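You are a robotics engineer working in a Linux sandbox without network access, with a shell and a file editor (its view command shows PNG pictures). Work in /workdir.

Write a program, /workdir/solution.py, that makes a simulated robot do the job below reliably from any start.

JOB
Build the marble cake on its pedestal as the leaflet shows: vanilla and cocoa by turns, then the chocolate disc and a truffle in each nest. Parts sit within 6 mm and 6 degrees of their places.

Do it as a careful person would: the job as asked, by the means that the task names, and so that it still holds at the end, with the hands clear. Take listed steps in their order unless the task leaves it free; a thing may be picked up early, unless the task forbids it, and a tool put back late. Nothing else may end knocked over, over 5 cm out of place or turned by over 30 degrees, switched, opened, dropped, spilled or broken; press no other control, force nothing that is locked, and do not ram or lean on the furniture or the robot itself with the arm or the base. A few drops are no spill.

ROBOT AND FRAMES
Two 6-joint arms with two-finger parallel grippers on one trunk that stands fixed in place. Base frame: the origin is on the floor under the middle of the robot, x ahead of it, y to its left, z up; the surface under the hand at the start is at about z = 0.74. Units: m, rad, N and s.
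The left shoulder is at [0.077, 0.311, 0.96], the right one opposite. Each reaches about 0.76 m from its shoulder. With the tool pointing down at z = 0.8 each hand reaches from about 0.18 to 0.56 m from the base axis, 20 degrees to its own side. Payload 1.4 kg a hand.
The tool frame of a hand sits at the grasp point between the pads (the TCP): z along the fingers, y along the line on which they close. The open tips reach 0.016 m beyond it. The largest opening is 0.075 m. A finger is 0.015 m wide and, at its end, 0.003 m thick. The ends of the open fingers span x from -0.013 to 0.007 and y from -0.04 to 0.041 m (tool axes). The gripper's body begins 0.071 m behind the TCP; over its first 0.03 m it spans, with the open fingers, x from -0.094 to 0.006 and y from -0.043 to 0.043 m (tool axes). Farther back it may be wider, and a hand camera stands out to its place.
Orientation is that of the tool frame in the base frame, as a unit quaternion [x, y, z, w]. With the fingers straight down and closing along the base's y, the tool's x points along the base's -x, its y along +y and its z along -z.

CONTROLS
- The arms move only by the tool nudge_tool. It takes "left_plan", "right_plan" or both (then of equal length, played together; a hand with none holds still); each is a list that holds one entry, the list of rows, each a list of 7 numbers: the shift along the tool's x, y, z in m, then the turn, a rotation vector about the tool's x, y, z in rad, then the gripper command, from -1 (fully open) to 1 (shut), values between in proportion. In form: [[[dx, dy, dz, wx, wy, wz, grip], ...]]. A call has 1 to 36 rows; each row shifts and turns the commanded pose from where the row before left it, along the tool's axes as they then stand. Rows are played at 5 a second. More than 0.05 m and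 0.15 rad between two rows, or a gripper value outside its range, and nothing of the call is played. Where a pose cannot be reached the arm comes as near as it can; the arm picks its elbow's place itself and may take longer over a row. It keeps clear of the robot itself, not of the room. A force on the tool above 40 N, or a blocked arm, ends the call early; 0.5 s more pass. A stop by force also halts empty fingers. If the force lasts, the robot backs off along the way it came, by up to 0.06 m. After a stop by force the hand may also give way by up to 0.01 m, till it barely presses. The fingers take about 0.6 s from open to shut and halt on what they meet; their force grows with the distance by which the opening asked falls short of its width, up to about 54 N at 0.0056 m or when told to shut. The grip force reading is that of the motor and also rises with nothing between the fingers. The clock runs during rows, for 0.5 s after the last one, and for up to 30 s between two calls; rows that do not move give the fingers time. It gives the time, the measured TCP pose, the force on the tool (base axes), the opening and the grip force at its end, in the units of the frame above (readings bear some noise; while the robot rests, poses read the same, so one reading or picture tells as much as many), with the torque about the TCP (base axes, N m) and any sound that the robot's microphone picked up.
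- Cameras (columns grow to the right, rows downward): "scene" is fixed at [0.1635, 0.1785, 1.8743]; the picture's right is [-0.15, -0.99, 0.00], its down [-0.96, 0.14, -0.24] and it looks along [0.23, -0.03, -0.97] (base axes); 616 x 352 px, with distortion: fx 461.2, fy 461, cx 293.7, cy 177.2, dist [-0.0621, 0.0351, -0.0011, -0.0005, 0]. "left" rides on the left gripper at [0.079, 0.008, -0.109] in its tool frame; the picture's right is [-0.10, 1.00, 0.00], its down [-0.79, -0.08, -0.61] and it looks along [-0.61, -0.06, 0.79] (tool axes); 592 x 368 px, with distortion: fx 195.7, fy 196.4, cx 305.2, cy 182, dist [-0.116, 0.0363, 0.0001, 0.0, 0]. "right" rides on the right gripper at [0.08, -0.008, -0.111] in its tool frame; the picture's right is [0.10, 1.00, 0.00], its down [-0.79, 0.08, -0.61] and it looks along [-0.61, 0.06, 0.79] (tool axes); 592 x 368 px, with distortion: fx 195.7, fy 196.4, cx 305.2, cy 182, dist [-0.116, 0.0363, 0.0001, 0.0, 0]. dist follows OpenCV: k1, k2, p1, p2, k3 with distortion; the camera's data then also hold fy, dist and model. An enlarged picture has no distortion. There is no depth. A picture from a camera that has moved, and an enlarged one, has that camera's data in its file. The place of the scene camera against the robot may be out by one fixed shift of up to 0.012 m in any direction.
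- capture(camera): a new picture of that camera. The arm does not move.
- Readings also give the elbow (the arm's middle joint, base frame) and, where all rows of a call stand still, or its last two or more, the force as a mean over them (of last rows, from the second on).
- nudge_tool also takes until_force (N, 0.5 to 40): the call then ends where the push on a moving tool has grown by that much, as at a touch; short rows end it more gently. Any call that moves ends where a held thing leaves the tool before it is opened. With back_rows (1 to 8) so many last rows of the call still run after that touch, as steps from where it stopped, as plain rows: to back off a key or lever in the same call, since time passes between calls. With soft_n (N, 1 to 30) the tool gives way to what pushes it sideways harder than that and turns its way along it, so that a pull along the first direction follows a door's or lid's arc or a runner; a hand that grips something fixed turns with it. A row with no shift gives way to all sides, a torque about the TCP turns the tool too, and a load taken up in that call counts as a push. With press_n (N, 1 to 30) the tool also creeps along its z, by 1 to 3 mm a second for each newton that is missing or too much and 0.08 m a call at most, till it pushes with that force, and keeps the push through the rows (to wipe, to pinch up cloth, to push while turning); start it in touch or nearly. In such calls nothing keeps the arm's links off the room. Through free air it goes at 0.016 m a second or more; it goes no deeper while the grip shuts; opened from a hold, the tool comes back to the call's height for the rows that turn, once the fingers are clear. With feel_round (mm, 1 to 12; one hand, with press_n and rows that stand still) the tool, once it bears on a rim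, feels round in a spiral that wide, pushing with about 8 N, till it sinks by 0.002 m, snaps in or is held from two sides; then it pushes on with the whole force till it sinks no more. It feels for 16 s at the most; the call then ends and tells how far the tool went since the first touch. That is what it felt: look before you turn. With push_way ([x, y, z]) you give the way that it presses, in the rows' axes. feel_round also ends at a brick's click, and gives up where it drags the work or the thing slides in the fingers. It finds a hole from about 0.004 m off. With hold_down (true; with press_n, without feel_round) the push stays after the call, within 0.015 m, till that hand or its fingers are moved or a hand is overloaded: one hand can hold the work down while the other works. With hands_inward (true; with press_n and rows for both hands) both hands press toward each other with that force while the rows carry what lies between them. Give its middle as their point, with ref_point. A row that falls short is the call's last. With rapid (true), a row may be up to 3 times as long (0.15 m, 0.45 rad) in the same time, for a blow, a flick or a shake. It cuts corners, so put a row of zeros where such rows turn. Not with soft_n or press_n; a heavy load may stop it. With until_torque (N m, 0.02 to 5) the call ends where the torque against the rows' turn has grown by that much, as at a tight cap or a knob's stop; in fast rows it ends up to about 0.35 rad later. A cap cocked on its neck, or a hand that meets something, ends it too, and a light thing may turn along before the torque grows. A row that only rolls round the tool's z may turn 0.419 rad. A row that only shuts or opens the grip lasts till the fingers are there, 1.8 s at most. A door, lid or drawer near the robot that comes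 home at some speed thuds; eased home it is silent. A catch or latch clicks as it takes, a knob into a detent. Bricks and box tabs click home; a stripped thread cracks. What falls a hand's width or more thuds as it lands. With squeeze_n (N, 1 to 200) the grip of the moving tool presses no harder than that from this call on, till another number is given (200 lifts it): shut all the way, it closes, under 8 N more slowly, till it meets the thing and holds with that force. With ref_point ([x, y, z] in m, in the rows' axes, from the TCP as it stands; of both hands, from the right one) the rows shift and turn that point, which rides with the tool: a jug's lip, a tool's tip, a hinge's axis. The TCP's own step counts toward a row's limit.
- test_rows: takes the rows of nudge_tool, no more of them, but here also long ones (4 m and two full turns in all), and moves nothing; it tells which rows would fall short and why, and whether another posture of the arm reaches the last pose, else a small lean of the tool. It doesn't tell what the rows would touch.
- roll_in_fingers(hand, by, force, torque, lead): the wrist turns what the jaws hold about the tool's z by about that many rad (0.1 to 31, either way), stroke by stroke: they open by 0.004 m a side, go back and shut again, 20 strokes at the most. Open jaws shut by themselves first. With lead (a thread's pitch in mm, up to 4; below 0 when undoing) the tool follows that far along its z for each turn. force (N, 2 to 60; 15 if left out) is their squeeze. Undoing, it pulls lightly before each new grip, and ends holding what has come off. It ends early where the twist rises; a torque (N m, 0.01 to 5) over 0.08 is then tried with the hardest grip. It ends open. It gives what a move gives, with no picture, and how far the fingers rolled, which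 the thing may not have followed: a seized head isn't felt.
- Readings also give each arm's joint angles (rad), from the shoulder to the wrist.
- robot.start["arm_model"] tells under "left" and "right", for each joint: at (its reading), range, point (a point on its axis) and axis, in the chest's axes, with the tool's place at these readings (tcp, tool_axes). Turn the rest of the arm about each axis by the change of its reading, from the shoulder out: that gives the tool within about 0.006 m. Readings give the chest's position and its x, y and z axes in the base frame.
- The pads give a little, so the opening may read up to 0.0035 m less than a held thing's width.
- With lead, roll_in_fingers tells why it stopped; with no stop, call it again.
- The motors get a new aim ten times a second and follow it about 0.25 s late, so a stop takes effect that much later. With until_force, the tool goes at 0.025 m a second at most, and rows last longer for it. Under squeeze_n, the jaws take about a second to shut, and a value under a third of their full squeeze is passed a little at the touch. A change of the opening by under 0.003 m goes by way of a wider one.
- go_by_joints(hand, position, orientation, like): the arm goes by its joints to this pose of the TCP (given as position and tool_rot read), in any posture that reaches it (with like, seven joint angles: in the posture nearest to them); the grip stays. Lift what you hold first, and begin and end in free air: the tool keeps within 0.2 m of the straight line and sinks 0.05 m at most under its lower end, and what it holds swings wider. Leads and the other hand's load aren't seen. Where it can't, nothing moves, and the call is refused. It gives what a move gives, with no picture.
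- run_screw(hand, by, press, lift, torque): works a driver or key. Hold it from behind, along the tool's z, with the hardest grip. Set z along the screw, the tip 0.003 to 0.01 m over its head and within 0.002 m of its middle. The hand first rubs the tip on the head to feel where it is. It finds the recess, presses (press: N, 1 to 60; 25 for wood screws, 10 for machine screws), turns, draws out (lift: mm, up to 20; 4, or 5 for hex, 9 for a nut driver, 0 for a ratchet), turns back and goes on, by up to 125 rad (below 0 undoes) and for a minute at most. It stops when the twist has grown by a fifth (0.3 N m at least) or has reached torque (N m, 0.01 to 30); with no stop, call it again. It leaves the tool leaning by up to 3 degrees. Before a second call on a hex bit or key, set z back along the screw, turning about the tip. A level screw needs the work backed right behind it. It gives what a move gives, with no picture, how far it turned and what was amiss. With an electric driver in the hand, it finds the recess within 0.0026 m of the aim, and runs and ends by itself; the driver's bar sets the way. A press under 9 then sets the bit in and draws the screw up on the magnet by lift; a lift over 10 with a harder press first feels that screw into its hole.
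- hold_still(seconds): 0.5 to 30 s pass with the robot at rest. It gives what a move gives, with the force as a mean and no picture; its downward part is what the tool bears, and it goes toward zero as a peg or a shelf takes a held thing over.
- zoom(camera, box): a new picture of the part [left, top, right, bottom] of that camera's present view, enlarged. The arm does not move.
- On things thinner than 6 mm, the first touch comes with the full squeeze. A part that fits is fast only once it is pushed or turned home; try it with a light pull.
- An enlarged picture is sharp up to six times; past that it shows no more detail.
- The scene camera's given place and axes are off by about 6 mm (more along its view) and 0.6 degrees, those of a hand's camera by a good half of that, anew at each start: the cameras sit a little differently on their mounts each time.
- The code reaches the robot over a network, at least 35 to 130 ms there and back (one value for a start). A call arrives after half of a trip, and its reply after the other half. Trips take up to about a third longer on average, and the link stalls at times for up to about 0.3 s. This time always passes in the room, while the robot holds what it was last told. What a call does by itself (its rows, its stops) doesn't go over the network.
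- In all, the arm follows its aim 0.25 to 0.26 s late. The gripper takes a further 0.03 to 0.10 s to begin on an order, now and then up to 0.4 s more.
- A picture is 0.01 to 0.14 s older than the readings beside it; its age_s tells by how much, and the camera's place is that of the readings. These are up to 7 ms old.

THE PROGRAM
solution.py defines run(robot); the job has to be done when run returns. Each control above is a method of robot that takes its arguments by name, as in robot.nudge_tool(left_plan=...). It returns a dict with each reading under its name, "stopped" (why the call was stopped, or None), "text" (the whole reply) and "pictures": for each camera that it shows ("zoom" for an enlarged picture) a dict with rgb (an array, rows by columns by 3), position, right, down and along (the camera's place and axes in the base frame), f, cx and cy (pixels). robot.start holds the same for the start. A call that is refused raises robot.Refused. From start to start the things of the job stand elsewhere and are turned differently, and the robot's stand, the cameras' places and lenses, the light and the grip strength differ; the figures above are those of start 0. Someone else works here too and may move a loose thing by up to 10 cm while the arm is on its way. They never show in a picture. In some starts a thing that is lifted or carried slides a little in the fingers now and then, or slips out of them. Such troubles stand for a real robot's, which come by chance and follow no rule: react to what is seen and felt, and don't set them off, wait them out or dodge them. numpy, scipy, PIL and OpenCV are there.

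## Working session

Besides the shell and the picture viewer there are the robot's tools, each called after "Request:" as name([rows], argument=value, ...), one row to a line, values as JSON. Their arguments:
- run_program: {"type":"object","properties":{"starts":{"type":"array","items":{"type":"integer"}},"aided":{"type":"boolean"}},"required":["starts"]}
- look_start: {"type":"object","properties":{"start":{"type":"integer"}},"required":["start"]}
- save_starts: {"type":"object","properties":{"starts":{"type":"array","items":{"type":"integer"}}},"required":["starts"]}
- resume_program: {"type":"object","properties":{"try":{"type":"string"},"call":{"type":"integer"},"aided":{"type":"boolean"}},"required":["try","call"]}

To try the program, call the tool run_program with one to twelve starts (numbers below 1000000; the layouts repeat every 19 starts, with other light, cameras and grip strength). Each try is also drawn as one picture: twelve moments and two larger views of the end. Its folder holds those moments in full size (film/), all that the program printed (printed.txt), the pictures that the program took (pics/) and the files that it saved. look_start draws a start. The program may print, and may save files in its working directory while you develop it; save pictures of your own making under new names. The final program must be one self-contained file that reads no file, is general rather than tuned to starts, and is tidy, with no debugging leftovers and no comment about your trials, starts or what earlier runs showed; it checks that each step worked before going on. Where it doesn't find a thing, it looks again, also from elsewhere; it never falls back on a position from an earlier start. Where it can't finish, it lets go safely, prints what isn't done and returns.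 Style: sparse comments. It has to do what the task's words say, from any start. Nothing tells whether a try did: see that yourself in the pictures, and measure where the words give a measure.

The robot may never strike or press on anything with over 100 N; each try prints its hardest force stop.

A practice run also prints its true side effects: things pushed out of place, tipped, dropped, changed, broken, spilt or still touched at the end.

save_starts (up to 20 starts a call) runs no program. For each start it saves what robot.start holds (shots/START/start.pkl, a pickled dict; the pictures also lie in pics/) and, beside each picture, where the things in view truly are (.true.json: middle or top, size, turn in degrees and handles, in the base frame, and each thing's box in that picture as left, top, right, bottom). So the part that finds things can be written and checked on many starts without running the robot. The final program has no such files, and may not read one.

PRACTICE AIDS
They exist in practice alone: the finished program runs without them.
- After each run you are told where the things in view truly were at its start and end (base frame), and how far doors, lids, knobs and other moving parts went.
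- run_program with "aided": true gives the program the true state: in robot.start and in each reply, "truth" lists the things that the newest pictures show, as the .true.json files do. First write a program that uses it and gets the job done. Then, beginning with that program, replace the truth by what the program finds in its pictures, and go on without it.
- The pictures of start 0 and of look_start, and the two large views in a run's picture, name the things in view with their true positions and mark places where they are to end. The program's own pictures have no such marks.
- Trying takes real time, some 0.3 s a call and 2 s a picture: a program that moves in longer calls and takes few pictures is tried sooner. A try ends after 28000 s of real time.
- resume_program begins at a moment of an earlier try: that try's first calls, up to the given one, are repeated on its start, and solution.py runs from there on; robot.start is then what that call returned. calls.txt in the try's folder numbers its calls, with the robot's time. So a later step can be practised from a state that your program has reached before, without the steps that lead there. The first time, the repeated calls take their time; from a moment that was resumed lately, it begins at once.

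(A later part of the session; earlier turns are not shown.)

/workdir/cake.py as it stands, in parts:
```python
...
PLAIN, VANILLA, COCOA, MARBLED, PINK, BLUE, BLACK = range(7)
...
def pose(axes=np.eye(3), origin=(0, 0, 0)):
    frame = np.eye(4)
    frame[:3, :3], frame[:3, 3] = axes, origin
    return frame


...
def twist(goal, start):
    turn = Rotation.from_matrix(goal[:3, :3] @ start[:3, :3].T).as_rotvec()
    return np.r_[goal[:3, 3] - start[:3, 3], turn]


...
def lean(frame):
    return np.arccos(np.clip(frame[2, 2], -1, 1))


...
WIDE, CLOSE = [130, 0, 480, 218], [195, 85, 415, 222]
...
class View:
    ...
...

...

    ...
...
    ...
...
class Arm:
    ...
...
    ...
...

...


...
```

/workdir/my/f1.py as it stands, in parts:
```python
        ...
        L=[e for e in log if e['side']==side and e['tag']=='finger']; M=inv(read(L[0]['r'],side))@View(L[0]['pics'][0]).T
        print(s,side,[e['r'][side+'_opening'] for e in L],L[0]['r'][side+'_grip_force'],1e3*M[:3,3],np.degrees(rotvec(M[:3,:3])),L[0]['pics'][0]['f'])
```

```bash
    depth, colour, owner = np.full(len(rays), np.inf), np.full(len(rays), PLAIN), np.full(len(rays), -1)
    for i, thing in enumerate(things):
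        axes = thing.pose[:3, :3]
        local_eye, local_rays = (eye - thing.pose[:3, 3]) @ axes, rays @ axes
        for solid in thing.kind.solids:
            hit = solid.cast(local_eye, local_rays)
            first = hit < depth
            depth[first], owner[first] = hit[first], i
            colour[first] = PLAIN if solid.plain else thing.colour
    return depth, colour, owner


class View:
    """An enlarged picture of a hand camera."""

    def __init__(self, picture, white, frame):
        self.image = (picture["rgb"] / white).astype(np.float32)
        self.focal, self.centre = picture["f"], np.array([picture["cx"], picture["cy"]]) - 0.5
        self.pose = frame
        self.hidden = np.ones(self.image.shape[:2], np.uint8)
        self.hidden[3:-3, 3:-3] = 0

    @property
    def eye(self):
        return self.pose[:3, 3]

    def project(self, points):
        local = (points - self.eye) @ self.pose[:3, :3]
        return self.centre + self.focal * local[..., :2] / np.maximum(local[..., 2:], 0.005)

    def hide(self, points, margin):
        hull = cv2.convexHull(np.round(self.project(points)).astype(np.int32))
        cv2.fillConvexPoly(self.hidden, hull, 1)
        cv2.polylines(self.hidden, [hull], True, 1, int(2 * margin * self.focal) + 1)

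    def shows(self, points):
        pixels = np.clip(np.round(self.project(points)), 0, np.array(self.hidden.shape[::-1]) - 1).astype(int)
        return self.hidden[pixels[..., 1], pixels[..., 0]] == 0

    def sample(self, pixels):
        return cv2.remap(self.image, pixels.astype(np.float32), None, cv2.INTER_LINEAR,
                         borderMode=cv2.BORDER_REPLICATE)

    def outline(self, thing, frame, others):
        """The colour edges that the thing would show in that pose."""
        trial = Thing(thing.kind, thing.colour)
        trial.pose = frame
        contours = [solid.contour(apply(inv(frame), self.eye)) for solid in thing.kind.solids]
        points, normals = (np.vstack(column) for column in zip(*contours))
        points, normals = apply(frame, points), normals @ frame[:3, :3].T
        shown = self.shows(points)
        points, normals, n = points[shown], normals[shown], shown.sum()
        rays = unit(np.vstack([points - 3e-4 * normals, points + 3e-4 * normals]) - self.eye)
        depth, colour, owner = cast([trial] + [other for other in others if other is not thing], self.eye, rays)
        free = depth[n:] > norm(points - self.eye, axis=1) - 0.002
        keep = (owner[:n] == 0) & free & ~alike(colour[:n], colour[n:])
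        return Outline(points[keep], normals[keep], colour[:n][keep], colour[n:][keep])

    def finger_outline(self, tool, opening):
        points, ways = [], []
        counts = (20, 6, 2, 16, 12) if opening > 0.03 else (0, 0, 2, 16, 12)
        for sign in (-1, 1):
            corners = apply(tool, (FINGER_EDGE + [0, opening / 2, 0]) * [1, sign, 1])
            for a, b, count in zip(corners, corners[1:], counts):
                points += [a + (b - a) * (i + 1) / (count + 1) for i in range(count)]
                ways += [sign * (b - a)] * count
        points = np.array(points)
        normals = unit(np.cross(ways, points - self.eye))
        return Outline(points, normals, np.full(len(points), BLACK), np.full(len(points), PLAIN))

    def edges(self, outline, reach):
        """For each outline point: the offset of its edge, a pixel's size there and whether it was found."""
        pixels = self.project(outline.points)
        across = (self.project(outline.points + 1e-4 * outline.normals) - pixels) / 1e-4
        size = 1 / norm(across, axis=1)
        half = int(np.clip(reach / np.median(size), 2, 60)) + 5
        steps = np.arange(-half, half + 1)
        strips = self.sample(pixels[:, None] + steps[:, None] * unit(across)[:, None])
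        inside = np.zeros(strips.shape[:2], np.float32)
        key = np.where(outline.inner != PLAIN, outline.inner, outline.outer)
        for colour in np.unique(key):
            inside[key == colour] = likeness(strips[key == colour], colour)
        inside[outline.inner == PLAIN] *= -1
        fall = cv2.filter2D(inside, -1, np.array([[0.25, 0.45, 0.3, 0, -0.3, -0.45, -0.25]]))
        slope = norm(np.gradient(strips, axis=1), axis=2)
        score = np.maximum(fall, 0) * np.sqrt(slope) * (1 - 0.4 * (steps / half) ** 2)
        rows, best = np.arange(len(pixels)), score[:, 4:-4].argmax(1) + 4
        found = fall[rows, best] > 0.3
        best += np.argmax([slope[rows, best + d] for d in (-1, 0, 1)], 0) - 1
        before, peak, after = (slope[rows, best + d] for d in (-1, 0, 1))
        fraction = np.clip((before - after) / np.minimum(before - 2 * peak + after, -1e-6) / 2, -0.7, 0.7)
        return (steps[best] + fraction) * size, size, found

    def fit(self, outline_at, start, prior, radius):
        """The twist from start that lays an outline on its edges, with the share of them that agree."""
        spread = np.sqrt(np.diag(prior))
        reach = np.clip(3 * max(*spread[:3], *(radius * spread[3:5])), 0.002, min(radius, 0.025))
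        known = np.zeros((7, 7))
        known[:6, :6], known[6, 6] = inv(prior), 1.5e-4 ** -2  # the seventh unknown widens the outline
        step = np.zeros(6)
        for _ in range(7):
            frame = shifted(start, step)
            outline = outline_at(frame)
            if len(outline.points) < 12:
                return Match(step, prior, prior, 0.0, 0)
            offsets, size, found = self.edges(outline, reach)
            levers = np.cross(outline.points - frame[:3, 3], outline.normals)
            slopes = np.c_[outline.normals, levers, np.ones(len(size))]
            change = np.zeros(7)
            for scale in (1, 0.6, 0.35, 0.2, 0.2):
                misfit = (offsets - slopes @ change) / np.maximum(scale * reach, 0.8 * size)
                weights = found / ((1 + misfit ** 2) * 2 * np.hypot(size, 3e-4)) ** 2
                information = slopes.T @ (slopes * weights[:, None]) + known
                change = np.linalg.solve(information, slopes.T @ (weights * offsets) - known[:, :6] @ step)
            step = twist(shifted(frame, change[:6]), start)
            if reach <= 0.002 and abs(slopes @ change).max() < 0.001:
                break
            reach = max(reach / 2, 0.002)
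        agree = found & (abs(offsets - slopes @ change) < 1.2 * size + 4e-4)
        return Match(step, prior, inv(information)[:6, :6], agree.mean(), len(agree))


E
cat > 3_arm.py <<'E'
# Moving.

# How far each joint's command must lead before it overcomes friction, and how far the link then trails.
SLACK = np.array([5, 22, 18, 16, 13, 15]) / 1000
PLAY = np.array([2.7, 1.7, 0.3, 1.2, 2.5, 1.7]) / 1000
# Spread of the reading errors: joint zeros, tool twist, base twist, sag and a part that drifts.
DRIFT = np.repeat([0.0005, 0.002], 3)
ARM_ERRORS = np.r_[0.015, 0.015, 0.015, 0.045, 0.025, 0.015, 0.002, 0.002, 0.002, 0.008, 0.008, 0.06,
                   0.008, 0.004, 0.004, 0.005, 0.015, 0.005, 0.025, 0.035, 0.05, DRIFT]


class Chain:
    """An arm as its motors read it: swing, shoulder, elbow, wrist pitch, wrist sway and roll."""

    JOINTS = [0, 1, 3, 4, 5, 6]

    def __init__(self, start, side):
        model = start["arm_model"][side]
        points = np.array(model["point"])[self.JOINTS] + start["chest position"]
        axes = np.array(model["axis"])[self.JOINTS]
        tool = pose(np.transpose(model["tool_axes"]), np.add(model["tcp"], start["chest position"]))
        wrist = points[5] + axes[5] * ((points[4] - points[5]) @ axes[5])
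        self.base = np.r_[points[0, :2], points[1, 2]]
        self.links = norm(np.diff([self.base, *points[1:4], wrist], axis=0), axis=1)
        self.wrist = apply(inv(tool), wrist)
        q = self.joints(tool)
        signs = np.sign(np.sum(axes * self.forward(q)[1][3:].T, 1))
        travel = (np.array(model["range"]).T - model["at"])[:, self.JOINTS]
        self.low, self.high = np.sort(q + signs * travel, 0) + [[0.04], [-0.04]]
        self.low[2] = 0.45

    def joints(self, tool):
        offset, upper, fore, hand = self.links
        x, y, z = apply(tool, self.wrist) - self.base
        swing = np.arctan2(y, x)
        m = rz(-swing) @ tool[:3, :3] @ DOWN
        pitch, sway, roll = np.arctan2(m[0, 2], m[2, 2]), -np.arcsin(m[1, 2]), np.arctan2(m[1, 0], m[1, 1])
        out, up = np.hypot(x, y) - offset + hand * np.sin(pitch), z + hand * np.cos(pitch)
        elbow = np.arccos(np.clip((out ** 2 + up ** 2 - upper ** 2 - fore ** 2) / (2 * upper * fore), -1, 0.9))
        shoulder = np.arctan2(out, up) - np.arctan2(fore * np.sin(elbow), upper + fore * np.cos(elbow))
        return np.array([swing, shoulder, elbow, pitch - shoulder - elbow, sway, roll])

    def forward(self, q):
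        """The tool's pose and its twist for a turn of each joint."""
        swing, pitch = rz(q[0]), q[1:4].sum()
        angles = np.array([np.pi / 2, q[1], q[1] + q[2], pitch + np.pi])
        links = np.outer(self.links * np.sin(angles), swing[:, 0]) + np.outer(self.links * np.cos(angles), UP)
        points = self.base + np.cumsum(links, 0)
        pitched = swing @ ry(pitch)
        axes = pitched @ rx(q[4]) @ rz(q[5]) @ DOWN
        tcp = points[3] - axes @ self.wrist
        hinges = np.array([UP, swing[:, 1], swing[:, 1], swing[:, 1], pitched[:, 0], -axes[:, 2]])
        levers = tcp - np.array([self.base, *points, points[3]])
        return pose(axes, tcp), np.hstack([np.cross(hinges, levers), hinges]).T

    def room(self, q):
        """How far the joints are from their nearest limit."""
        return min((q - self.low).min(), (self.high - q).min())


class Arm:
    def __init__(self, robot, side):
        self.robot, self.side = robot, side
        self.chain = Chain(robot.start, side)
        self.errors = np.zeros(len(ARM_ERRORS))
        self.slack = np.array([SLACK, SLACK])
        self.slot = self.held = self.hold = self.hold_cov = None
        self.gap = self.opening = 0.075
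        self.aim = self.reading(robot.start)
        self.aim_known = False
        self.q = self.q_seen = self.chain.joints(self.aim)
        picture = robot.start["pictures"][side]
        self.white = white_level(picture["rgb"])
        self.mount = self.given_mount = inv(self.aim) @ camera_pose(picture)

    def reading(self, reply):
        axes = Rotation.from_quat(reply[self.side + "_tool_rot"]).as_matrix()
        return pose(axes, reply[self.side + "_position"])

    def note(self, reply):
        self.q = self.chain.joints(self.reading(reply))
        self.opening = reply[self.side + "_opening"]

    def error_model(self, q):
        """The pose that is read at q, and the tool's twist for each reading error."""
        read, joints = self.chain.forward(q)
        upper, fore = self.chain.links[1:3] * np.sin([q[1], q[1] + q[2]])
        hand = -0.065 * np.sin(q[1:4].sum())
        sag = joints[:, 1:4] * [1.5 * upper + fore + hand, fore + hand, hand]
        tool, base = np.kron(np.eye(2), read[:3, :3]), carried(read[:3, 3] - self.chain.base)
        return read, np.hstack([joints, tool, base, sag, np.eye(6)])

    def tool_at(self, q):
        read, effects = self.error_model(q)
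        return shifted(read, effects @ self.errors)

    def solve(self, tool):
        q = self.chain.joints(tool)
        for _ in range(2):
            q = self.chain.joints(shifted(tool, -self.error_model(q)[1] @ self.errors))
        return q

    @property
    def lead(self):
        return self.chain.joints(self.aim) - self.q

    @property
    def links(self):
        return self.q - PLAY * np.clip(self.lead / SLACK, -1, 1)

    @property
    def tool(self):
        return self.tool_at(self.links)

    def picture(self, box):
        picture = self.robot.zoom(camera=self.side, box=box)["pictures"]["zoom"]
        self.q = self.chain.joints(camera_pose(picture) @ inv(self.given_mount))
        return View(picture, self.white, self.mount)

    def calibrate(self):
        """Finds the camera's place on the hand from the edges of the fingers."""
        cov = np.diag(np.square([0.002, 0.002, 0.005, 0.004, 0.004, 0.004]))
        to_tool = carried(-self.mount[:3, 3]) @ np.kron(np.eye(2), self.mount[:3, :3])
        cov = to_tool @ cov @ to_tool.T
        for gap in (0.075, 0.045, 0.012):
            self.set_gap(gap)
            view = self.picture(CLOSE)
            match = view.fit(lambda tool: view.finger_outline(tool, gap), np.eye(4), cov, 0.005)
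            if match.share > 0.5:
                self.mount, cov = inv(shifted(np.eye(4), match.step)) @ self.mount, match.cov

    def take_aim(self):
        """Makes the commanded pose known by giving it outright; the hand must be in free air."""
        self.aim = self.chain.forward(np.clip(self.q, self.chain.low, self.chain.high))[0]
        self.note(self.robot.go_by_joints(hand=self.side, position=self.aim[:3, 3].tolist(),
                                          orientation=Rotation.from_matrix(self.aim[:3, :3]).as_quat().tolist()))
        self.aim_known = True

    def play(self, aims, **options):
        for first in range(0, len(aims), 36):
            rows = []
            for aim in aims[first:first + 36]:
                rows.append([*twist(inv(self.aim) @ aim, np.eye(4)).tolist(), float(1 - self.gap / 0.0375)])
                self.aim = aim
            reply = self.robot.nudge_tool(**{self.side + "_plan": [rows]}, **options)
            self.note(reply)
            if reply["stopped"] or "out of reach" in reply["text"]:
                self.aim, self.aim_known = self.reading(reply), False
                raise Setback(f"the {self.side} arm stopped: {reply['stopped'] or 'out of reach'}")

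    def set_gap(self, gap, **options):
        self.gap = min(gap, 0.075)
        self.play([self.aim] * 3, **options)

    def drive(self, waypoints):
        """Takes the links through the waypoints, each joint's command leading by its friction."""
        joints, q = np.arange(6), self.links
        lead = np.clip(self.lead, -0.75 * self.slack[0], 0.75 * self.slack[1]) + self.q - q
        commands, moved = [self.chain.joints(self.aim)], np.zeros(6)
        for target in waypoints:
            way = np.sign(target - q) * (abs(target - q) > 1e-4)
            moved = np.where(way, way, moved)
            lead = np.where(way, way * (self.slack[(way > 0) * 1, joints] + PLAY), lead)
            if len(commands) == 1 and len(waypoints) > 1:
                commands.append(q + lead * np.where(way, 0.8, 1))
            commands.append(target + lead)
            q = target
        commands, aims = np.clip(commands, self.chain.low, self.chain.high), []
        for a, b in zip(commands, commands[1:]):
            step = twist(self.chain.forward(b)[0], self.chain.forward(a)[0])
            count = int(max(norm(step[:3]) / 0.04, norm(step[3:]) / 0.13, abs(b - a).max() / 0.15)) + 1
            aims += [self.chain.forward(a + (b - a) * (i + 1) / count)[0] for i in range(count)]
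        self.play(aims + aims[-1:])
        for j in np.nonzero(moved)[0]:
            self.slack[int(moved[j] > 0), j] = np.clip(self.lead[j] * moved[j], SLACK[j] / 2, SLACK[j] + 0.012)

    def glide(self, tool, stride=0.01):
        """A short straight move."""
        start = self.tool
        way = twist(tool, start)
        count = int(max(norm(way[:3]) / stride, norm(way[3:]) / 0.08)) + 1
        self.drive([self.solve(shifted(start, way * (i + 1) / count)) for i in range(count)])

    def adjust(self, point, goal, tolerance):
        """Steps a frame that rides on the tool to the goal, by the joints that add the least scatter."""
        q = self.links
        frame = self.tool @ point
        slopes = carried(frame[:3, 3] - self.tool[:3, 3]) @ self.chain.forward(q)[1] / tolerance[:, None]
        wanted = twist(goal, frame) / tolerance

        def turns(used, error):
            chosen = slopes * used
            return np.linalg.solve(chosen.T @ chosen + 25 * np.eye(6), chosen.T @ error)

        def expected_error(used):
            step = turns(used, wanted)
            scatter = SLACK * np.where(step * self.lead > 0, 0.08, 0.16) * used
            return np.sum((wanted - slopes @ step) ** 2) + np.sum((slopes * scatter) ** 2) + 25 * step @ step

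        best = min(itertools.product((0, 1), repeat=6), key=expected_error)
        step = turns(best, wanted)
        step += turns(best, twist(goal, self.tool_at(q + step) @ point) / tolerance)
        count = int(norm(twist(goal, frame)[:3]) / 0.005) + 1
        self.drive([q + step * (i + 1) / count for i in range(count)])

    def within(self, point, goal, tolerance):
        error = twist(goal, self.tool @ point) / tolerance
        return max(norm(error[:2]), abs(error[2]), norm(error[3:5]), abs(error[5])) < 1

    def settle(self, point, goal, tolerance, tries):
        for _ in range(tries):
            if self.within(point, goal, tolerance):
                break
            self.adjust(point, goal, tolerance)


E
cat > 4_world.py <<'E'
# Knowing where things are. Spreads are standard deviations of a twist.

def spread(across, height, tilt, turn):
    return np.diag(np.square([across, across, height, tilt, tilt, turn]))


SHAPE_ERROR = spread(0.0003, 0.0003, 0.005, 0.005)
STILL = spread(0.0001, 0.00005, 0.0005, 0.001)
NUDGED = spread(0.006, 0.001, 0.02, 0.1)
ON_TABLE = spread(0.02, 0.002, 0.004, 0.1)
CELL = 0.002
GRID = np.stack(np.meshgrid(np.arange(0.16, 0.70, CELL), np.arange(-0.56, 0.84, CELL), [TABLE],
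                            indexing="ij"), -1)[:, :, 0]


def merit(match):
    return match.share - match.step @ inv(match.prior) @ match.step / 150


class World:
    def __init__(self, arms):
        self.arms = arms
        self.pedestal = Thing(PEDESTAL, BLUE)
        self.parts = [Thing(*entry) for entry in RECIPE]
        self.things = sorted([self.pedestal] + self.parts, key=lambda thing: -thing.kind.radius)
        self.built = []
        self.ground = np.full(GRID.shape[:2], np.nan)  # contrast of the bare surface: high on a tray's rim
        variances = []
        for member in [*arms, *self.things]:
            own = ARM_ERRORS ** 2 if member in arms else np.zeros(6)
            member.slot = slice(len(variances), len(variances) + len(own))
            variances += list(own)
        self.cov = np.diag(variances)

    @property
    def known(self):
        return [thing for thing in self.things if thing.pose is not None]

    @property
    def standing(self):
        return [thing for thing in self.known if all(arm.held is not thing for arm in self.arms)]

    def put(self, thing, frame, cov):
        thing.pose = frame
        self.cov[thing.slot] = self.cov[:, thing.slot] = 0
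        self.cov[thing.slot, thing.slot] = cov

    def relation(self, arm, thing):
        """How the filter's unknowns move the thing in the arm's picture."""
        rows = np.zeros((6, len(self.cov)))
        rows[:, arm.slot] = -carried(thing.pose[:3, 3] - arm.tool[:3, 3]) @ arm.error_model(arm.q)[1]
        rows[:, thing.slot] = np.eye(6)
        return rows

    def measure(self, arm, view, thing, extra):
        rows = self.relation(arm, thing)
        blur = max(1, norm(thing.pose[:3, 3] - view.eye) / 0.18) ** 2
        prior = rows @ self.cov @ rows.T + blur * SHAPE_ERROR + extra
        return view.fit(lambda frame: view.outline(thing, frame, self.known), thing.pose, prior, thing.kind.radius)

    def accept(self, arm, view, thing, match, extra):
        self.cov[thing.slot, thing.slot] += extra
        gain = self.cov @ self.relation(arm, thing).T @ inv(match.prior)
        self.cov -= gain @ (match.prior - match.cov) @ gain.T
        self.cov = (self.cov + self.cov.T) / 2
        change = gain @ match.step
        for other in self.arms:
            other.errors += change[other.slot]
        for other in self.standing:
            other.pose = shifted(other.pose, change[other.slot])
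        self.ride(arm, view)

    @staticmethod
    def ride(arm, view):
        view.pose = arm.tool @ arm.mount
        if arm.held:
            arm.held.pose = arm.tool @ arm.hold

    def look(self, arm, box):
        view = arm.picture(box)
        for block in [BODY, *(np.vstack(piece) for piece in finger_pieces(arm.opening))]:
            view.hide(block, 0.015)
        self.let_drift(arm)
        self.ride(arm, view)
        if arm.held:
            self.follow_held(arm, view)
        for thing in self.standing:
            self.follow(arm, view, thing)
        if box is WIDE:
            self.discover(arm, view)
            self.map_ground(view)
        return view

    def let_drift(self, arm):
        kept = 0.9 * np.exp(-norm(arm.q - arm.q_seen) / 0.3)
        drift = slice(arm.slot.stop - 6, arm.slot.stop)
        self.cov[drift] *= kept
        self.cov[:, drift] *= kept
        self.cov[drift, drift] += np.diag((1 - kept ** 2) * DRIFT ** 2)
        self.cov[arm.slot, arm.slot] += np.diag((1 - kept) * (0.01 * ARM_ERRORS) ** 2)
        arm.errors[-6:] *= kept
        arm.q_seen = arm.q

    def follow(self, arm, view, thing):
        """Refines a thing's place, or forgets it if the picture shows that it has gone."""
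        if norm(thing.pose[:3, 3] - view.eye) > 0.5:
            return
        extra, match = STILL, self.measure(arm, view, thing, STILL)
        shown = match.count / thing.kind.solids[0].count
        if shown < 0.3:
            return
        if merit(match) < 0.75:
            again = self.measure(arm, view, thing, NUDGED)
            if merit(again) > max(merit(match) + 0.12, 0.6):
                extra, match = NUDGED, again
        if merit(match) > 0.45:
            self.accept(arm, view, thing, match, extra)
        elif shown > 0.5 and thing not in self.built:
            thing.pose = None

    def follow_held(self, arm, view):
        part, axes = arm.held, np.kron(np.eye(2), arm.tool[:3, :3])
        from_fingers = axes @ carried(arm.hold[:3, 3] - [0, 0, 0.01])
        matches = []
        for slide, turn in ((0.0004, 0.01), (0.005, 0.15)):
            extra = np.diag(np.square([slide, slide / 4, slide, turn / 3, turn, turn / 3]))
            prior = axes @ arm.hold_cov @ axes.T + from_fingers @ extra @ from_fingers.T
            matches.append(view.fit(lambda frame: view.outline(part, frame, self.known),
                                    part.pose, prior, part.kind.radius))
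            if merit(matches[-1]) > 0.8:
                break
        match = max(matches, key=merit)
        if merit(match) > 0.45:
            arm.hold = inv(arm.tool) @ shifted(part.pose, match.step)
            arm.hold_cov = axes.T @ match.cov @ axes
            self.ride(arm, view)

    @staticmethod
    def patch(view):
        """The cells of the table that the camera sees steeply enough."""
        near = norm(GRID[..., :2] - view.eye[:2], axis=-1) < 1.3 * (view.eye[2] - TABLE)
        return np.ix_(near.any(1), near.any(0))

    def sightings(self, view, thing):
        """Places on the table where the thing's colour shows in its shape and nothing known explains it."""
        kind, cells = thing.kind, GRID[self.patch(view)]
        points = cells + UP * (0.003 + kind.height * (1 if kind is PEDESTAL else 0.5))
        shown = view.shows(points).astype(np.float32)
        colour = likeness(view.sample(view.project(points)), thing.colour) * shown
        coloured = colour > 0
        colour[coloured] *= ~alike(cast(self.known, view.eye, unit(points[coloured] - view.eye))[1], thing.colour)
        half = int(kind.radius / CELL) + 6
        radii = CELL * np.hypot(*np.mgrid[-half:half + 1, -half:half + 1])
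        body = (radii >= kind.hole) & (radii <= kind.radius)
        around = ~body & (radii < half * CELL)

        def mean(mask):
            total, weight = (cv2.filter2D(layer.astype(np.float32), -1, mask / mask.sum(),
                                          borderType=cv2.BORDER_CONSTANT) for layer in (colour, shown))
            return total / np.maximum(weight, 0.7)

        score = mean(body) - 0.7 * mean(around)
        for _ in range(3):
            peak = np.unravel_index(score.argmax(), score.shape)
            if score[peak] < 0.35:
                return
            yield cells[peak] + UP * (0 if kind is PEDESTAL else 0.003)
            score[norm(cells - cells[peak], axis=-1) < 1.5 * kind.radius] = 0

    def discover(self, arm, view):
        absent = set()
        for thing in self.things:
            if thing.pose is None and (thing.kind, thing.colour) not in absent:
                if not any(self.identify(arm, view, thing, place) for place in self.sightings(view, thing)):
                    absent.add((thing.kind, thing.colour))

    def identify(self, arm, view, thing, place):
        for turn in np.arange(6 if thing.kind is DISC else 1) * np.pi / 15:
            self.put(thing, pose(rz(turn), place), ON_TABLE)
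            match = self.measure(arm, view, thing, STILL)
            if merit(match) > 0.7 and match.count > 0.6 * thing.kind.solids[0].count:
                self.accept(arm, view, thing, match, STILL)
                return True
        thing.pose = None
        return False

    def map_ground(self, view):
        circle = np.array([rz(angle)[0] for angle in np.arange(24) * np.pi / 12])
        for thing in self.known:
            rims = [circle * radius + UP * z for _, radius, height in thing.kind.tubes for z in (0, height)]
            view.hide(apply(thing.pose, np.vstack(rims)), 0.005)
        patch = self.patch(view)
        points = GRID[patch] + 0.007 * UP
        level = np.log(view.sample(view.project(points)).mean(-1) + 0.1)
        contrast = cv2.morphologyEx(level, cv2.MORPH_GRADIENT, np.ones((3, 3), np.uint8))
        shown = cv2.erode(view.shows(points).astype(np.uint8), None) > 0
        self.ground[patch] = np.where(shown, contrast, self.ground[patch])

    def gaps(self, points, skip=None):
        """Distance from the points to each tube of the standing things, and to the robot's base plate."""
        gaps = [np.maximum(points[:, 0] - 0.175, points[:, 2] - 0.875).min()]
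        for thing in self.standing:
            if thing is not skip:
                local = (points - thing.pose[:3, 3]) @ thing.pose[:3, :3]
                radii = np.hypot(local[:, 0], local[:, 1])
                gaps += [np.maximum(np.maximum(radii - radius, hole - radii if hole else -1), local[:, 2] - height).min()
                         for hole, radius, height in thing.kind.tubes]
        return np.array(gaps)


E
cat > 5_job.py <<'E'
# The job. Tolerances are for a twist: across twice, height, tilt twice, turn.

SQUEEZE = 16
FINGER_ROOM = 0.014
AT_GRASP = np.array([0.0015, 0.0015, 0.001, 0.03, 0.03, 0.05])
AT_SEAT = np.array([0.0007, 0.0007, 0.0015, 0.025, 0.025, 0.05])
AT_RELEASE = np.array([0.0012, 0.0012, 0.001, 0.03, 0.03, 0.06])
Grasp = namedtuple("Grasp", "cost tool anchor tilt")


def pad_anchor(tilt, depth):
    """Middle of the pads at a depth above their lowest corner, with the tool tilted outward."""
    corner, edge, taper = np.array([0.0057, 0, 0.016]), 0.0136, 0.675
    above = depth - edge * np.sin(tilt)
    far = edge * np.cos(tilt) + above * np.tan(taper - tilt) if above > 0 else depth / np.tan(tilt)
    return corner + ry(tilt) @ [(depth * np.tan(tilt) - far) / 2, 0, -depth]


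class Baker:
    def __init__(self, robot):
        self.robot = robot
        self.left, self.right = Arm(robot, "left"), Arm(robot, "right")
        self.world = World([self.left, self.right])

    # Planning

    def pose_cost(self, arm, tool, hand, skip):
        q = arm.solve(tool)
        room = min(arm.chain.room(q), arm.chain.room(arm.solve(raised(tool, 0.04))))
        if room < 0.03 or q[2] > 2.5:
            return np.inf
        gaps = self.world.gaps(apply(tool, hand), skip)
        if gaps.min() < -0.002:
            return np.inf
        return 3 * np.sum(ramp(gaps, 0.012, 0) ** 2) + ramp(room, 0.3, 0) ** 2 + 0.3 * q[5] ** 2 + q[4] ** 2

    def best_turn(self, arm, part, hold, seat):
        """The cost and the turn about the seat's axis with which the part is best put there."""
        count = len(NESTS) if part.kind is DISC else 24
        hand = hand_points(part.kind.width + 0.007)
        turns = [pose(rz(k * 2 * np.pi / count)) for k in range(count)]
        costs = [self.pose_cost(arm, seat @ turn @ inv(hold), hand, part) for turn in turns]
        return min(costs), turns[np.argmin(costs)]

    def best_grasp(self, arm, part, seat):
        kind, best = part.kind, Grasp(np.inf, None, None, 0)
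        opening = kind.width + FINGER_ROOM
        hand = hand_points(opening)
        tips = hand[hand[:, 2] > 0.015]
        from_rim = CELL * cv2.distanceTransform(1 - (self.world.ground > 0.3).astype(np.uint8), cv2.DIST_L2, 3)
        x, y, _ = part.pose[:3, 3] - arm.chain.base
        for tilt, side in itertools.product((0.1, 0.0, 0.2, 0.3, 0.4, 0.5, 0.6, 0.7, 0.8), {-kind.off_axis, kind.off_axis}):
            base, anchor = 8 * (tilt - 0.1) ** 2, pad_anchor(tilt, kind.depth)
            options = []
            for heading in np.arctan2(y, x) + np.arange(-1.75, 1.8, 0.25) if base < best.cost else ():
                axes = leaning(part.pose[:3, 2]) @ rz(heading) @ ry(-tilt) @ DOWN
                pinch = apply(part.pose, UP * (kind.tips + kind.depth)) + side * axes[:, 1]
                tool = pose(axes, pinch - axes @ anchor)
                cells = np.clip((apply(tool, tips) - GRID[0, 0])[:, :2] / CELL + 0.5, 0, np.array(from_rim.shape) - 1)
                on_rim = ramp(from_rim[tuple(cells.astype(int).T)].min(), 0.008, 0) * (kind is TRUFFLE)
                options.append(Grasp(base + 2 * on_rim + self.pose_cost(arm, tool, hand, part), tool, anchor, tilt))
            for option in sorted(options, key=lambda grasp: grasp.cost)[:4 if kind is DISC else 1]:
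                if option.cost < best.cost:
                    cost = option.cost + self.best_turn(arm, part, inv(option.tool) @ part.pose, seat)[0]
                    best = min(best, option._replace(cost=cost), key=lambda grasp: grasp.cost)
        return best

    def free_spot(self, part):
        """A bare place on the table that both hands reach."""
        smooth = (self.world.ground < 0.2).astype(np.uint8)
        room = CELL * cv2.distanceTransform(np.pad(smooth, 1), cv2.DIST_L2, 3)[1:-1, 1:-1] - part.kind.radius
        cost = 20 * ramp(room, 0.012, -0.01)
        for thing in self.world.standing:
            if thing is not part:
                gap = norm(GRID[..., :2] - thing.pose[:2, 3], axis=-1) - thing.kind.radius - part.kind.radius
                cost += 40 * ramp(gap, 0.03, 0) ** 2
        for arm in (self.left, self.right):
            cost += 300 * np.maximum(norm(GRID[..., :2] - arm.chain.base[:2], axis=-1) - 0.38, 0) ** 2
        cost += ramp(GRID[..., 0], 0.32, 0.2) * 3
        return pose(origin=GRID[np.unravel_index(cost.argmin(), cost.shape)] + 0.003 * UP)

    def seat(self, index):
        """Where the part with that number in the recipe belongs."""
        built, kind = self.world.built, RECIPE[index][0]
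        if self.world.pedestal.pose is None:
            raise Setback("the pedestal is not where it was")
        if kind is TRUFFLE:
            disc = built[RECIPE.index((DISC, MARBLED))]
            nests = sorted(apply(disc.pose, NESTS), key=lambda nest: -nest[1])
            return pose(origin=nests[index - RECIPE.index((TRUFFLE, PINK))] + 0.005 * UP)
        if kind in (SMALL, CORE):
            return pose(origin=built[index - 1].pose[:3, 3])
        below = built[index - 3] if index else self.world.pedestal
        return pose(origin=[*self.world.pedestal.pose[:2, 3], below.pose[2, 3] + below.kind.height])

    # Moves

    def travel(self, arm, goal):
        """Swings the hand to the goal, as high as it must to pass over everything."""
        points = hand_points(max(arm.gap, arm.opening))
        if arm.held:
            kind = arm.held.kind
            rims = [rz(a)[0] * r for a in np.arange(24) * np.pi / 12 for r in np.linspace(kind.hole, kind.radius, 4)]
            points = np.vstack([points, apply(arm.hold, rims)])
        first, last = arm.links, arm.solve(goal)
        count = int(max(abs(last - first).max() / 0.1, norm(twist(goal, arm.tool)[:3]) / 0.025)) + 2
        way = [arm.tool_at(first + (last - first) * share) for share in np.linspace(0, 1, count)]
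        lifts = np.zeros(count)
        for i in range(1, count - 1):
            while lifts[i] < 0.25 and self.world.gaps(apply(raised(way[i], lifts[i]), points)).min() < 0.016:
                lifts[i] += 0.005
        rows_apart = np.maximum(abs(np.arange(count) - np.arange(count)[:, None]) - 1, 0)
        lifts = np.max(lifts - 0.02 * rows_apart, 1)
        way = ([raised(way[0], lift) for lift in np.arange(0.015, lifts[0], 0.015)]
               + [raised(tool, lift) for tool, lift in zip(way, lifts)][int(lifts[0] == 0):]
               + [raised(way[-1], lift) for lift in np.arange(0, lifts[-1], 0.015)[::-1]])
        arm.slack = (arm.slack + SLACK) / 2
        arm.drive([arm.solve(tool) for tool in way])

    def overlook(self, arm, swing, out=0.25, height=0.96):
        axes = rz(swing)
        self.travel(arm, pose(axes @ ry(0.2) @ DOWN, [*(arm.chain.base + out * axes[:, 0])[:2], height]))

    def park(self, arm):
        swing = 0.3 if arm is self.left else -0.3
        if arm.q[0] / swing < -0.5 or arm.tool[2, 3] < 0.9:
            self.overlook(arm, swing)

    def survey(self, wanted, out=0.25):
        """Looks over the table with one hand after the other until the wanted things are found."""
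        for arm, other, swings in ((self.left, self.right, (-0.75, -0.15, 0.55)), (self.right, self.left, (0.65, 0.0))):
            for swing in swings:
                if all(thing.pose is not None for thing in wanted):
                    return
                self.park(other)
                self.overlook(arm, swing, out)
                self.world.look(arm, WIDE)

    def pick(self, arm, part, seat):
        kind, world = part.kind, self.world
        arm.gap = kind.width + FINGER_ROOM
        for attempt in range(4):
            grasp = self.best_grasp(arm, part, seat)
            if grasp.tool is None:
                raise Setback(f"the {arm.side} hand has no way to take the {part}")
            hover = raised(grasp.tool, kind.top - kind.tips + 0.022)
            if attempt and arm.within(np.eye(4), hover, np.repeat([0.012, 0.12], 3)):
                break
            self.travel(arm, hover)
            world.look(arm, WIDE)
            if part.pose is None:
                raise Setback(f"the {part} is not where it was")
        else:
            raise Setback(f"the hand did not get over the {part}")
        pads = pose(origin=grasp.anchor)
        on_part = inv(part.pose) @ grasp.tool @ pads
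        arm.settle(pads, raised(part.pose @ on_part, kind.top - kind.tips + 0.005), 2 * AT_GRASP, 2)
        world.look(arm, WIDE if kind.radius > 0.03 else CLOSE)
        if part.pose is None or apart(part.pose @ on_part, arm.tool @ pads) > 0.005:
            raise Setback(f"the {part} is not where it was")
        arm.settle(pads, raised(part.pose @ on_part, 0.002), AT_GRASP, 1)
        arm.settle(pads, part.pose @ on_part, AT_GRASP, 4)
        if not arm.within(pads, part.pose @ on_part, 2.5 * AT_GRASP):
            raise Setback(f"the fingers did not get round the {part}")
        arm.set_gap(0, squeeze_n=SQUEEZE)
        if abs(arm.opening - kind.width) > 0.005:
            raise Setback(f"the fingers missed the {part}")
        arm.held, arm.hold = part, inv(arm.tool) @ part.pose
        arm.hold[1, 3] -= (arm.hold @ on_part)[1, 3]
        lever = carried(arm.hold[:3, 3] - grasp.anchor)
        arm.hold_cov = lever @ np.diag(np.square([0.001, 0.0007, 0.0007, 0.025, 0.02, 0.04])) @ lever.T
        arm.glide(raised(arm.tool, 0.02))
        self.check_hold(arm)

    def check_hold(self, arm):
        part = arm.held
        if abs(arm.opening - part.kind.width) > 0.005:
            raise Setback(f"the {part} has slipped from the fingers")
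        self.world.look(arm, CLOSE if part.kind is TRUFFLE else WIDE)

    def place(self, arm, seat, rim, release):
        """Lowers the held part into seat(), past a rim of that height, and lets go."""
        part, world = arm.held, self.world
        cost, turn = self.best_turn(arm, part, arm.hold, raised(seat(), release))
        if cost == np.inf:
            raise Setback(f"the {arm.side} hand has no way to put down the {part}")

        def goal(height):
            return raised(seat() @ turn, height)

        self.travel(arm, goal(rim + 0.02) @ inv(arm.hold))
        self.check_hold(arm)
        for _ in range(4):
            arm.settle(arm.hold, goal(rim + 0.005), AT_SEAT, 3)
            self.check_hold(arm)
            if arm.within(arm.hold, goal(rim + 0.005), 2 * AT_SEAT):
                break
        if rim:
            arm.settle(arm.hold, goal(rim + 0.0005), AT_SEAT, 5)
        if rim > 0.01:
            arm.settle(arm.hold, goal(rim - 0.006), AT_SEAT, 1)
        arm.settle(arm.hold, goal(release), AT_RELEASE, 3)
        self.check_hold(arm)
        arm.set_gap(part.kind.width + 0.007)
        arm.held = None
        world.put(part, pose(goal(0)[:3, :3], [*part.pose[:2, 3], goal(0)[2, 3]]), spread(0.002, 0.001, 0.02, 0.05))
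        arm.glide(raised(arm.tool, part.kind.top - part.kind.tips + 0.02))
        world.look(arm, WIDE)

    def pass_on(self, part):
        self.park(self.left)
        self.pick(self.right, part, self.free_spot(part))
        spot = self.free_spot(part)
        self.place(self.right, lambda: spot, 0, 0.001)

    def add(self, index):
        world, kind = self.world, RECIPE[index][0]
        self.survey(world.things)
        choices = [part for part in world.parts if (part.kind, part.colour) == RECIPE[index]
                   and part not in world.built and part.pose is not None]
        if not choices:
            raise Setback("it was not found")
        part = min(choices, key=lambda thing: norm(thing.pose[:2, 3] - self.left.chain.base[:2]))
        grasp = self.best_grasp(self.left, part, raised(self.seat(index), kind.release))
        if grasp.tool is None or (grasp.tilt > 0.35 and part.pose[1, 3] < 0):
            self.pass_on(part)
        self.park(self.right)
        self.pick(self.left, part, raised(self.seat(index), kind.release))
        self.place(self.left, lambda: self.seat(index), kind.rim, kind.release)
        if part.pose is None or norm(twist(part.pose, self.seat(index))[:3]) > 0.004:
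            raise Setback(f"the {part} does not sit in its place")
        world.built.append(part)

    def build(self):
        for arm in (self.right, self.left):
            arm.take_aim()
            arm.calibrate()
        self.survey(self.world.things)
        for index in range(len(RECIPE)):
            self.add(index)
        self.park(self.left)


def run(robot):
    Baker(robot).build()
E
cat > /workdir/mk.sh <<'E'
cd /workdir; cat src/[1-9]_*.py > cake.py
E
sh /workdir/mk.sh; cd /workdir; python -c "import cake"; wc -l cake.py
cat > my/t1.py <<'E'
import sys,pickle,time; sys.path[:0]=['/workdir','/workdir/my']
from cake import *
import lay
np.set_printoptions(precision=1,suppress=True,linewidth=200)
class Fake:
    def zoom(s,camera,box): return {'pictures':{'zoom':s.pic}}
for s in map(int,sys.argv[1:]):
    st,log=pickle.load(open(f'runs/004_start{s}/log.pkl','rb')); R=Fake(); R.start=st
    B=Baker(R); W=B.world; n=0
    for e in log:
        if 'pic' not in e: continue
        arm=B.left if e['side']=='left' else B.right
        arm.note(e['r']); arm.aim=e['cmd']; R.pic=e['pic']; t=time.time(); t0=arm.tool
        W.look(arm,WIDE); n+=1
        if n%4==1 or e['tag']!='rand': print(e['side'],e['tag'],e['pic']['f'],1e3*arm.tool[:3,3],len(W.known),'%.2fs'%(time.time()-t),1e3*twist(arm.tool,t0))
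    for t in W.known:
        o=min(lay.things(s),key=lambda o:norm(np.array(o['centre'][:2])-t.pose[:2,3])); print(t,o['name'],1e3*(t.pose[:3,3]-[*o['centre'][:2],o['foot_top_z'][0]]),round(1e3*lean(t.pose)))
    print(1e3*B.left.errors,1e3*B.right.errors)
E
python my/t1.py 5
```

```text
1076 cake.py
left go 183.0 [301.4 159.  847.2] 5 0.52s [-9.3  4.9  1.5 16.3 54.6 -6.1]
left rand 302.2 [302.4 157.7 848. ] 5 0.20s [ 0.4  0.1  0.   2.3 -1.7  1.4]
left rand 302.2 [298.9 157.1 853. ] 5 0.20s [ 0.4 -0.1  0.   2.1 -2.6  0.9]
left rand 302.2 [306.  158.4 852.2] 5 0.19s [ 0.3  0.3  0.2  2.7  1.  -2.7]
left rand 302.2 [302. 161. 852.] 5 0.19s [ 0.6 -0.1 -0.2  0.6  1.  -0.1]
left rand 302.2 [299.6 158.3 852.8] 5 0.19s [ 0.3  0.1 -0.2  2.7 -0.6  1.8]
left rand 302.2 [299.1 157.5 856.4] 5 0.19s [ 0.4  0.  -0.3  2.1 -1.2 -1. ]
left far 195.7 [336.5  42.5 910. ] 6 0.95s [-0.7  1.9  1.7  3.3 -1.7 -1.6]
left far 195.7 [337.1  81.2 922. ] 6 0.76s [-0.2 -0.4  0.9 -0.2 -0.2 -1.6]
left far 195.7 [425.6 120.  940.5] 6 0.69s [  1.8   1.3  -1.6   7.7   0.1 -12. ]
left far 195.7 [321.4 158.  866.6] 6 0.57s [ 0.9 -0.8  0.7 -1.9 -1.9 -0.5]
left far 195.7 [367.9 195.7 891.5] 5 0.65s [ 0.5 -0.4 -0.5  0.7  0.4 -3.5]
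left far 195.7 [333.7 228.  935.7] 7 0.91s [ 0.2 -0.7  0.7 -1.1 -1.6  0.6]
left far 195.7 [317.5 268.  894.2] 7 0.40s [-0.  -0.1  1.2  1.8 -0.5 -3.6]
left far 195.7 [375.8 296.6 853.8] 7 0.33s [ 0.1 -2.  -0.8 -0.9  4.   6.1]
left far 195.7 [438.8 336.6 929.7] 7 0.42s [-0.7  0.6  0.4  0.2  0.2  0.4]
left far 195.7 [315.2 378.9 890.6] 8 0.32s [ 0.1  0.4  0.3  3.4 -0.8  0.4]
left far 195.7 [353.7 416.3 920.4] 8 0.36s [-0.4  0.5  0.1  1.1  1.5 -3.8]
left far 195.7 [384.5 459.  898.3] 8 0.27s [-0.4 -0.  -0.6 -0.2  0.2 -2.3]
left far 195.7 [411.9 491.  938.2] 8 0.34s [-0.6 -0.4  0.1 -0.5  3.6  2.4]
left far 195.7 [435.7 531.1 960.1] 8 0.36s [-1.3  1.   0.6 -0.3 -1.2 -0.8]
right far 195.7 [ 375.3 -208.5  916.9] 11 0.44s [-11.9  -4.8   6.8  21.8  54.2  11.9]
right far 195.7 [ 397.4 -184.5  906.9] 12 0.28s [-2.2 -0.8 -0.4 -0.5 -1.9 -1.2]
right far 195.7 [ 389.2 -155.8  882.2] 13 0.23s [ 1.2 -0.3  0.4 -6.1  3.6 -1.7]
right far 195.7 [ 363.8 -129.5  870.6] 13 0.19s [ 0.9 -0.7  0.6 -5.4 -1.8  0.7]
right far 195.7 [427.4 -97.2 885.5] 13 0.19s [-1.2  1.1 -0.8 -2.1  7.4 -0.3]
right far 195.7 [371.4 -70.4 900.5] 13 0.21s [ 0.4  1.5  0.6  0.8 -1.7 -1.6]
right far 195.7 [336.  -18.9 860.9] 13 0.19s [ 0.3 -0.5 -0.1 -1.7 -3.2 -0.2]
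disc (chocolate) marbled chocolate disc [-4.  -0.6 -0.9] 13
large ring (vanilla) large vanilla ring [-5.9 -2.5 -3.6] 1
large ring (cocoa) large cocoa ring [-4.1 -0.4 -2.7] 3
small ring (cocoa) small cocoa ring [-15.5   6.3  -2.8] 16
small ring (vanilla) small vanilla ring [-8.8  5.2 -1.5] 1
small ring (cocoa) small cocoa ring [-12.5   3.2   0.3] 1
core (vanilla) vanilla core [-11.4   3.2  -0.9] 5
core (cocoa) cocoa core [-8.6 10.1  2.8] 0
truffle (pink) pink truffle [-16.1   8.7  -0.5] 1
truffle (pink) pink truffle [-15.3   4.7   1.4] 2
truffle (pink) pink truffle [-9.8 10.4 -3.4] 9
truffle (pink) pink truffle [-13.6   9.7  -2.9] 2
truffle (pink) pink truffle [-11.4   6.3  -1.4] 2
[  6.4  -1.6   1.1  77.6 -27.5   1.1   5.   -0.8  -4.    5.6   2.8  15.6   6.4   0.9  -6.    2.1 -29.8   0.7  12.4   1.1  50.2  -0.4   0.2   0.1   0.3   1.2  -0.5] [ -2.2  -5.2  -2.8  56.6  22.2  -2.8   2.9   1.4  -3.2  -7.9   7.8 -10.4   2.4  -2.6   0.3  -1.5  -6.2  -0.2  -4.5  14.2  20.4  -0.1  -0.1   0.1  -0.3   0.1  -0.2]
```

```bash
cd /workdir; cat > src/dev.py <<'E'


# ---- development logging (not part of the final program) ----
import os, time, pickle, traceback
np.set_printoptions(precision=1, suppress=True, linewidth=200)
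cv2.setNumThreads(1)
class Dev: t=0; n=0; f=None; notes=[]; pic=None; depth=0; truth=None
def log(*a):
    Dev.f.write(f'{Dev.t:6.1f} #{Dev.n:<4d}'+'  '*Dev.depth+' '.join(map(str,a))+'\n'); Dev.f.flush()
def short(t): return {'pedestal':'P','large ring':'L','small ring':'s','core':'c','disc':'D','truffle':'t'}[t.kind.name]+{VANILLA:'v',COCOA:'c'}.get(t.colour,'')+str((t.slot.start-54)//6)
class Proxy:
    def __init__(s,r): s._r=r; s.start=r.start; s.Refused=r.Refused
    def __reduce__(s): return (dict,())
    def __getattr__(s,k):
        if k.startswith('_'): raise AttributeError(k)
        def call(**kw):
            try: r=getattr(s._r,k)(**kw)
            except Exception as e: log('REFUSED',k,e); raise
            Dev.n+=1; Dev.t=r.get('time',Dev.t)
            if k=='zoom': Dev.pic=r['pictures']['zoom']; Dev.truth=r.get('truth')
            else:
                Dev.r=r
                ex=[l for l in r['text'].split('\n') if not l.startswith(('time','left_','right_','chest')) and 'joints allow' not in l]
                if ex or r['stopped']: log('TEXT',r['stopped'],ex)
            return r
        return call
def wrap(cls,name,before=None,after=None,indent=False):
    f=getattr(cls,name)
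    def g(*a,**k):
        c=before(*a,**k) if before else None
        Dev.depth+=indent
        try: r=f(*a,**k)
        except Setback as e:
            if not hasattr(e,'seen'): e.seen=1; log('SETBACK',e)
            raise
        finally: Dev.depth-=indent
        if after: after(r,c,*a,**k)
        return r
    setattr(cls,name,g)
def overlay(W,view,rgb,k=1.5):
    im=cv2.resize((255*(rgb/255)**.7).astype(np.uint8),None,fx=k,fy=k,interpolation=cv2.INTER_CUBIC)
    for t in W.known:
        o=view.outline(t,t.pose,W.known)
        if len(o.points)<2: continue
        r,px,ok=view.edges(o,.002)
        for p,g in zip(view.project(o.points),ok&(abs(r)<1.2*px+4e-4)): cv2.circle(im,tuple(np.round((p+.5)*k-.5).astype(int)),1,(0,255,0) if g else (255,0,255),-1)
    return im
def install():
    def look0(W,arm,box): Dev.notes=[]; Dev.hidden=None; return pickle.dumps(W),arm.errors.copy(),arm.hold,time.process_time(),set(W.known)
    def look1(view,c,W,arm,box):
        e=arm.error_model(arm.q)[1]@(arm.errors-c[1]); cpu=time.process_time()-c[3]
        ch=['+'+short(t)+str(1e3*t.pose[:3,3]) for t in W.known if t not in c[4]]+['LOST '+short(t) for t in c[4] if t.pose is None]
        log('look',arm.side[0],'W' if box is WIDE else 'C','%.1fs'%cpu,1e3*e,*(['hold',1e3*twist(arm.hold,c[2])] if arm.held else []),*Dev.notes,*ch)
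        pickle.dump((c[0],arm.side,box is WIDE,Dev.pic,Dev.truth),open(f'look/{Dev.n:03d}.pkl','wb'))
    wrap(World,'look',look0,look1)
    wrap(World,'measure',None,lambda m,c,W,arm,view,t,ex: m.count and Dev.notes.append(f'{short(t)}{"" if ex is STILL else "*"}:{m.share:.2f}/{merit(m):.2f}/{m.count}'.replace('0.','.')))
    def held0(W,arm,view):
        f=view.fit
        def fit(*a):
            m=f(*a); Dev.notes.append(f'H:{m.share:.2f}/{merit(m):.2f}/{m.count}'.replace('0.','.')); return m
        view.fit=fit
    wrap(World,'follow_held',held0,lambda r,c,W,arm,view: delattr(view,'fit'))
    wrap(Arm,'calibrate',None,lambda r,c,a: log('mount',a.side,1e3*twist(inv(a.given_mount)@a.mount,np.eye(4)),'white',a.white))
    wrap(Arm,'drive',lambda a,w: setattr(Dev,'d',(a.links,w[-1],a.lead)))
    wrap(Arm,'adjust',lambda a,p,g,t: twist(a.tool@p,g),lambda r,c,a,p,g,t: log('adj',1e3*c,'->',1e3*twist(a.tool@p,g),'want',np.round(1e3*(Dev.d[1]-Dev.d[0])),'miss',1e3*(a.links-Dev.d[1]),'lead',np.round(1e3*Dev.d[2]),np.round(1e3*a.lead)))
    wrap(Arm,'glide',None,lambda r,c,a,T,*k: log('glide',1e3*twist(a.tool,T),'open',a.opening))
    wrap(Arm,'set_gap',None,lambda r,c,a,g,**k: log('gap',round(g,4),a.opening,Dev.r[a.side+'_grip_force']))
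    wrap(Baker,'travel',None,lambda r,c,B,a,T: log('travel',a.side[0],1e3*T[:3,3],'err',1e3*twist(a.tool,T),'q',np.round(a.q,2).tolist(),'open',a.opening))
    wrap(Baker,'best_grasp',lambda *a: time.process_time(),lambda g,c,B,a,p,s: log('grasp',a.side[0],short(p),round(g.cost,2),g.tilt,'%.1fs'%(time.process_time()-c)))
    wrap(Baker,'pick',lambda B,a,p,s: log('PICK',a.side,short(p),1e3*p.pose[:3,3],round(1e3*lean(p.pose))),indent=True)
    wrap(Baker,'place',lambda B,a,s,*k: (log('PLACE',a.side,1e3*s()[:3,3]),a.held)[1],lambda r,p,B,a,s,*k: log('PLACED',short(p),None if p.pose is None else (1e3*(p.pose-s())[:3,3],round(1e3*lean(p.pose)))),indent=True)
real_run=run
def run(robot):
    os.makedirs('look',exist_ok=True); Dev.f=open('log.txt','w'); install()
    try: real_run(Proxy(robot))
    except Exception: log(traceback.format_exc()); print(traceback.format_exc()[-300:])
    log('END cpu',time.process_time())
E
cat > mk.sh <<'E'
cd /workdir; cat src/[1-9]_*.py > cake.py; cat cake.py src/dev.py > cakedev.py
cat > solution.py <<'F'
import os, sys
os.environ['OPENBLAS_NUM_THREADS']='1'
sys.path.insert(0,'/workdir')
from cakedev import run
F
python -c "import cakedev"
E
sh mk.sh
```

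```text
(no output)
```

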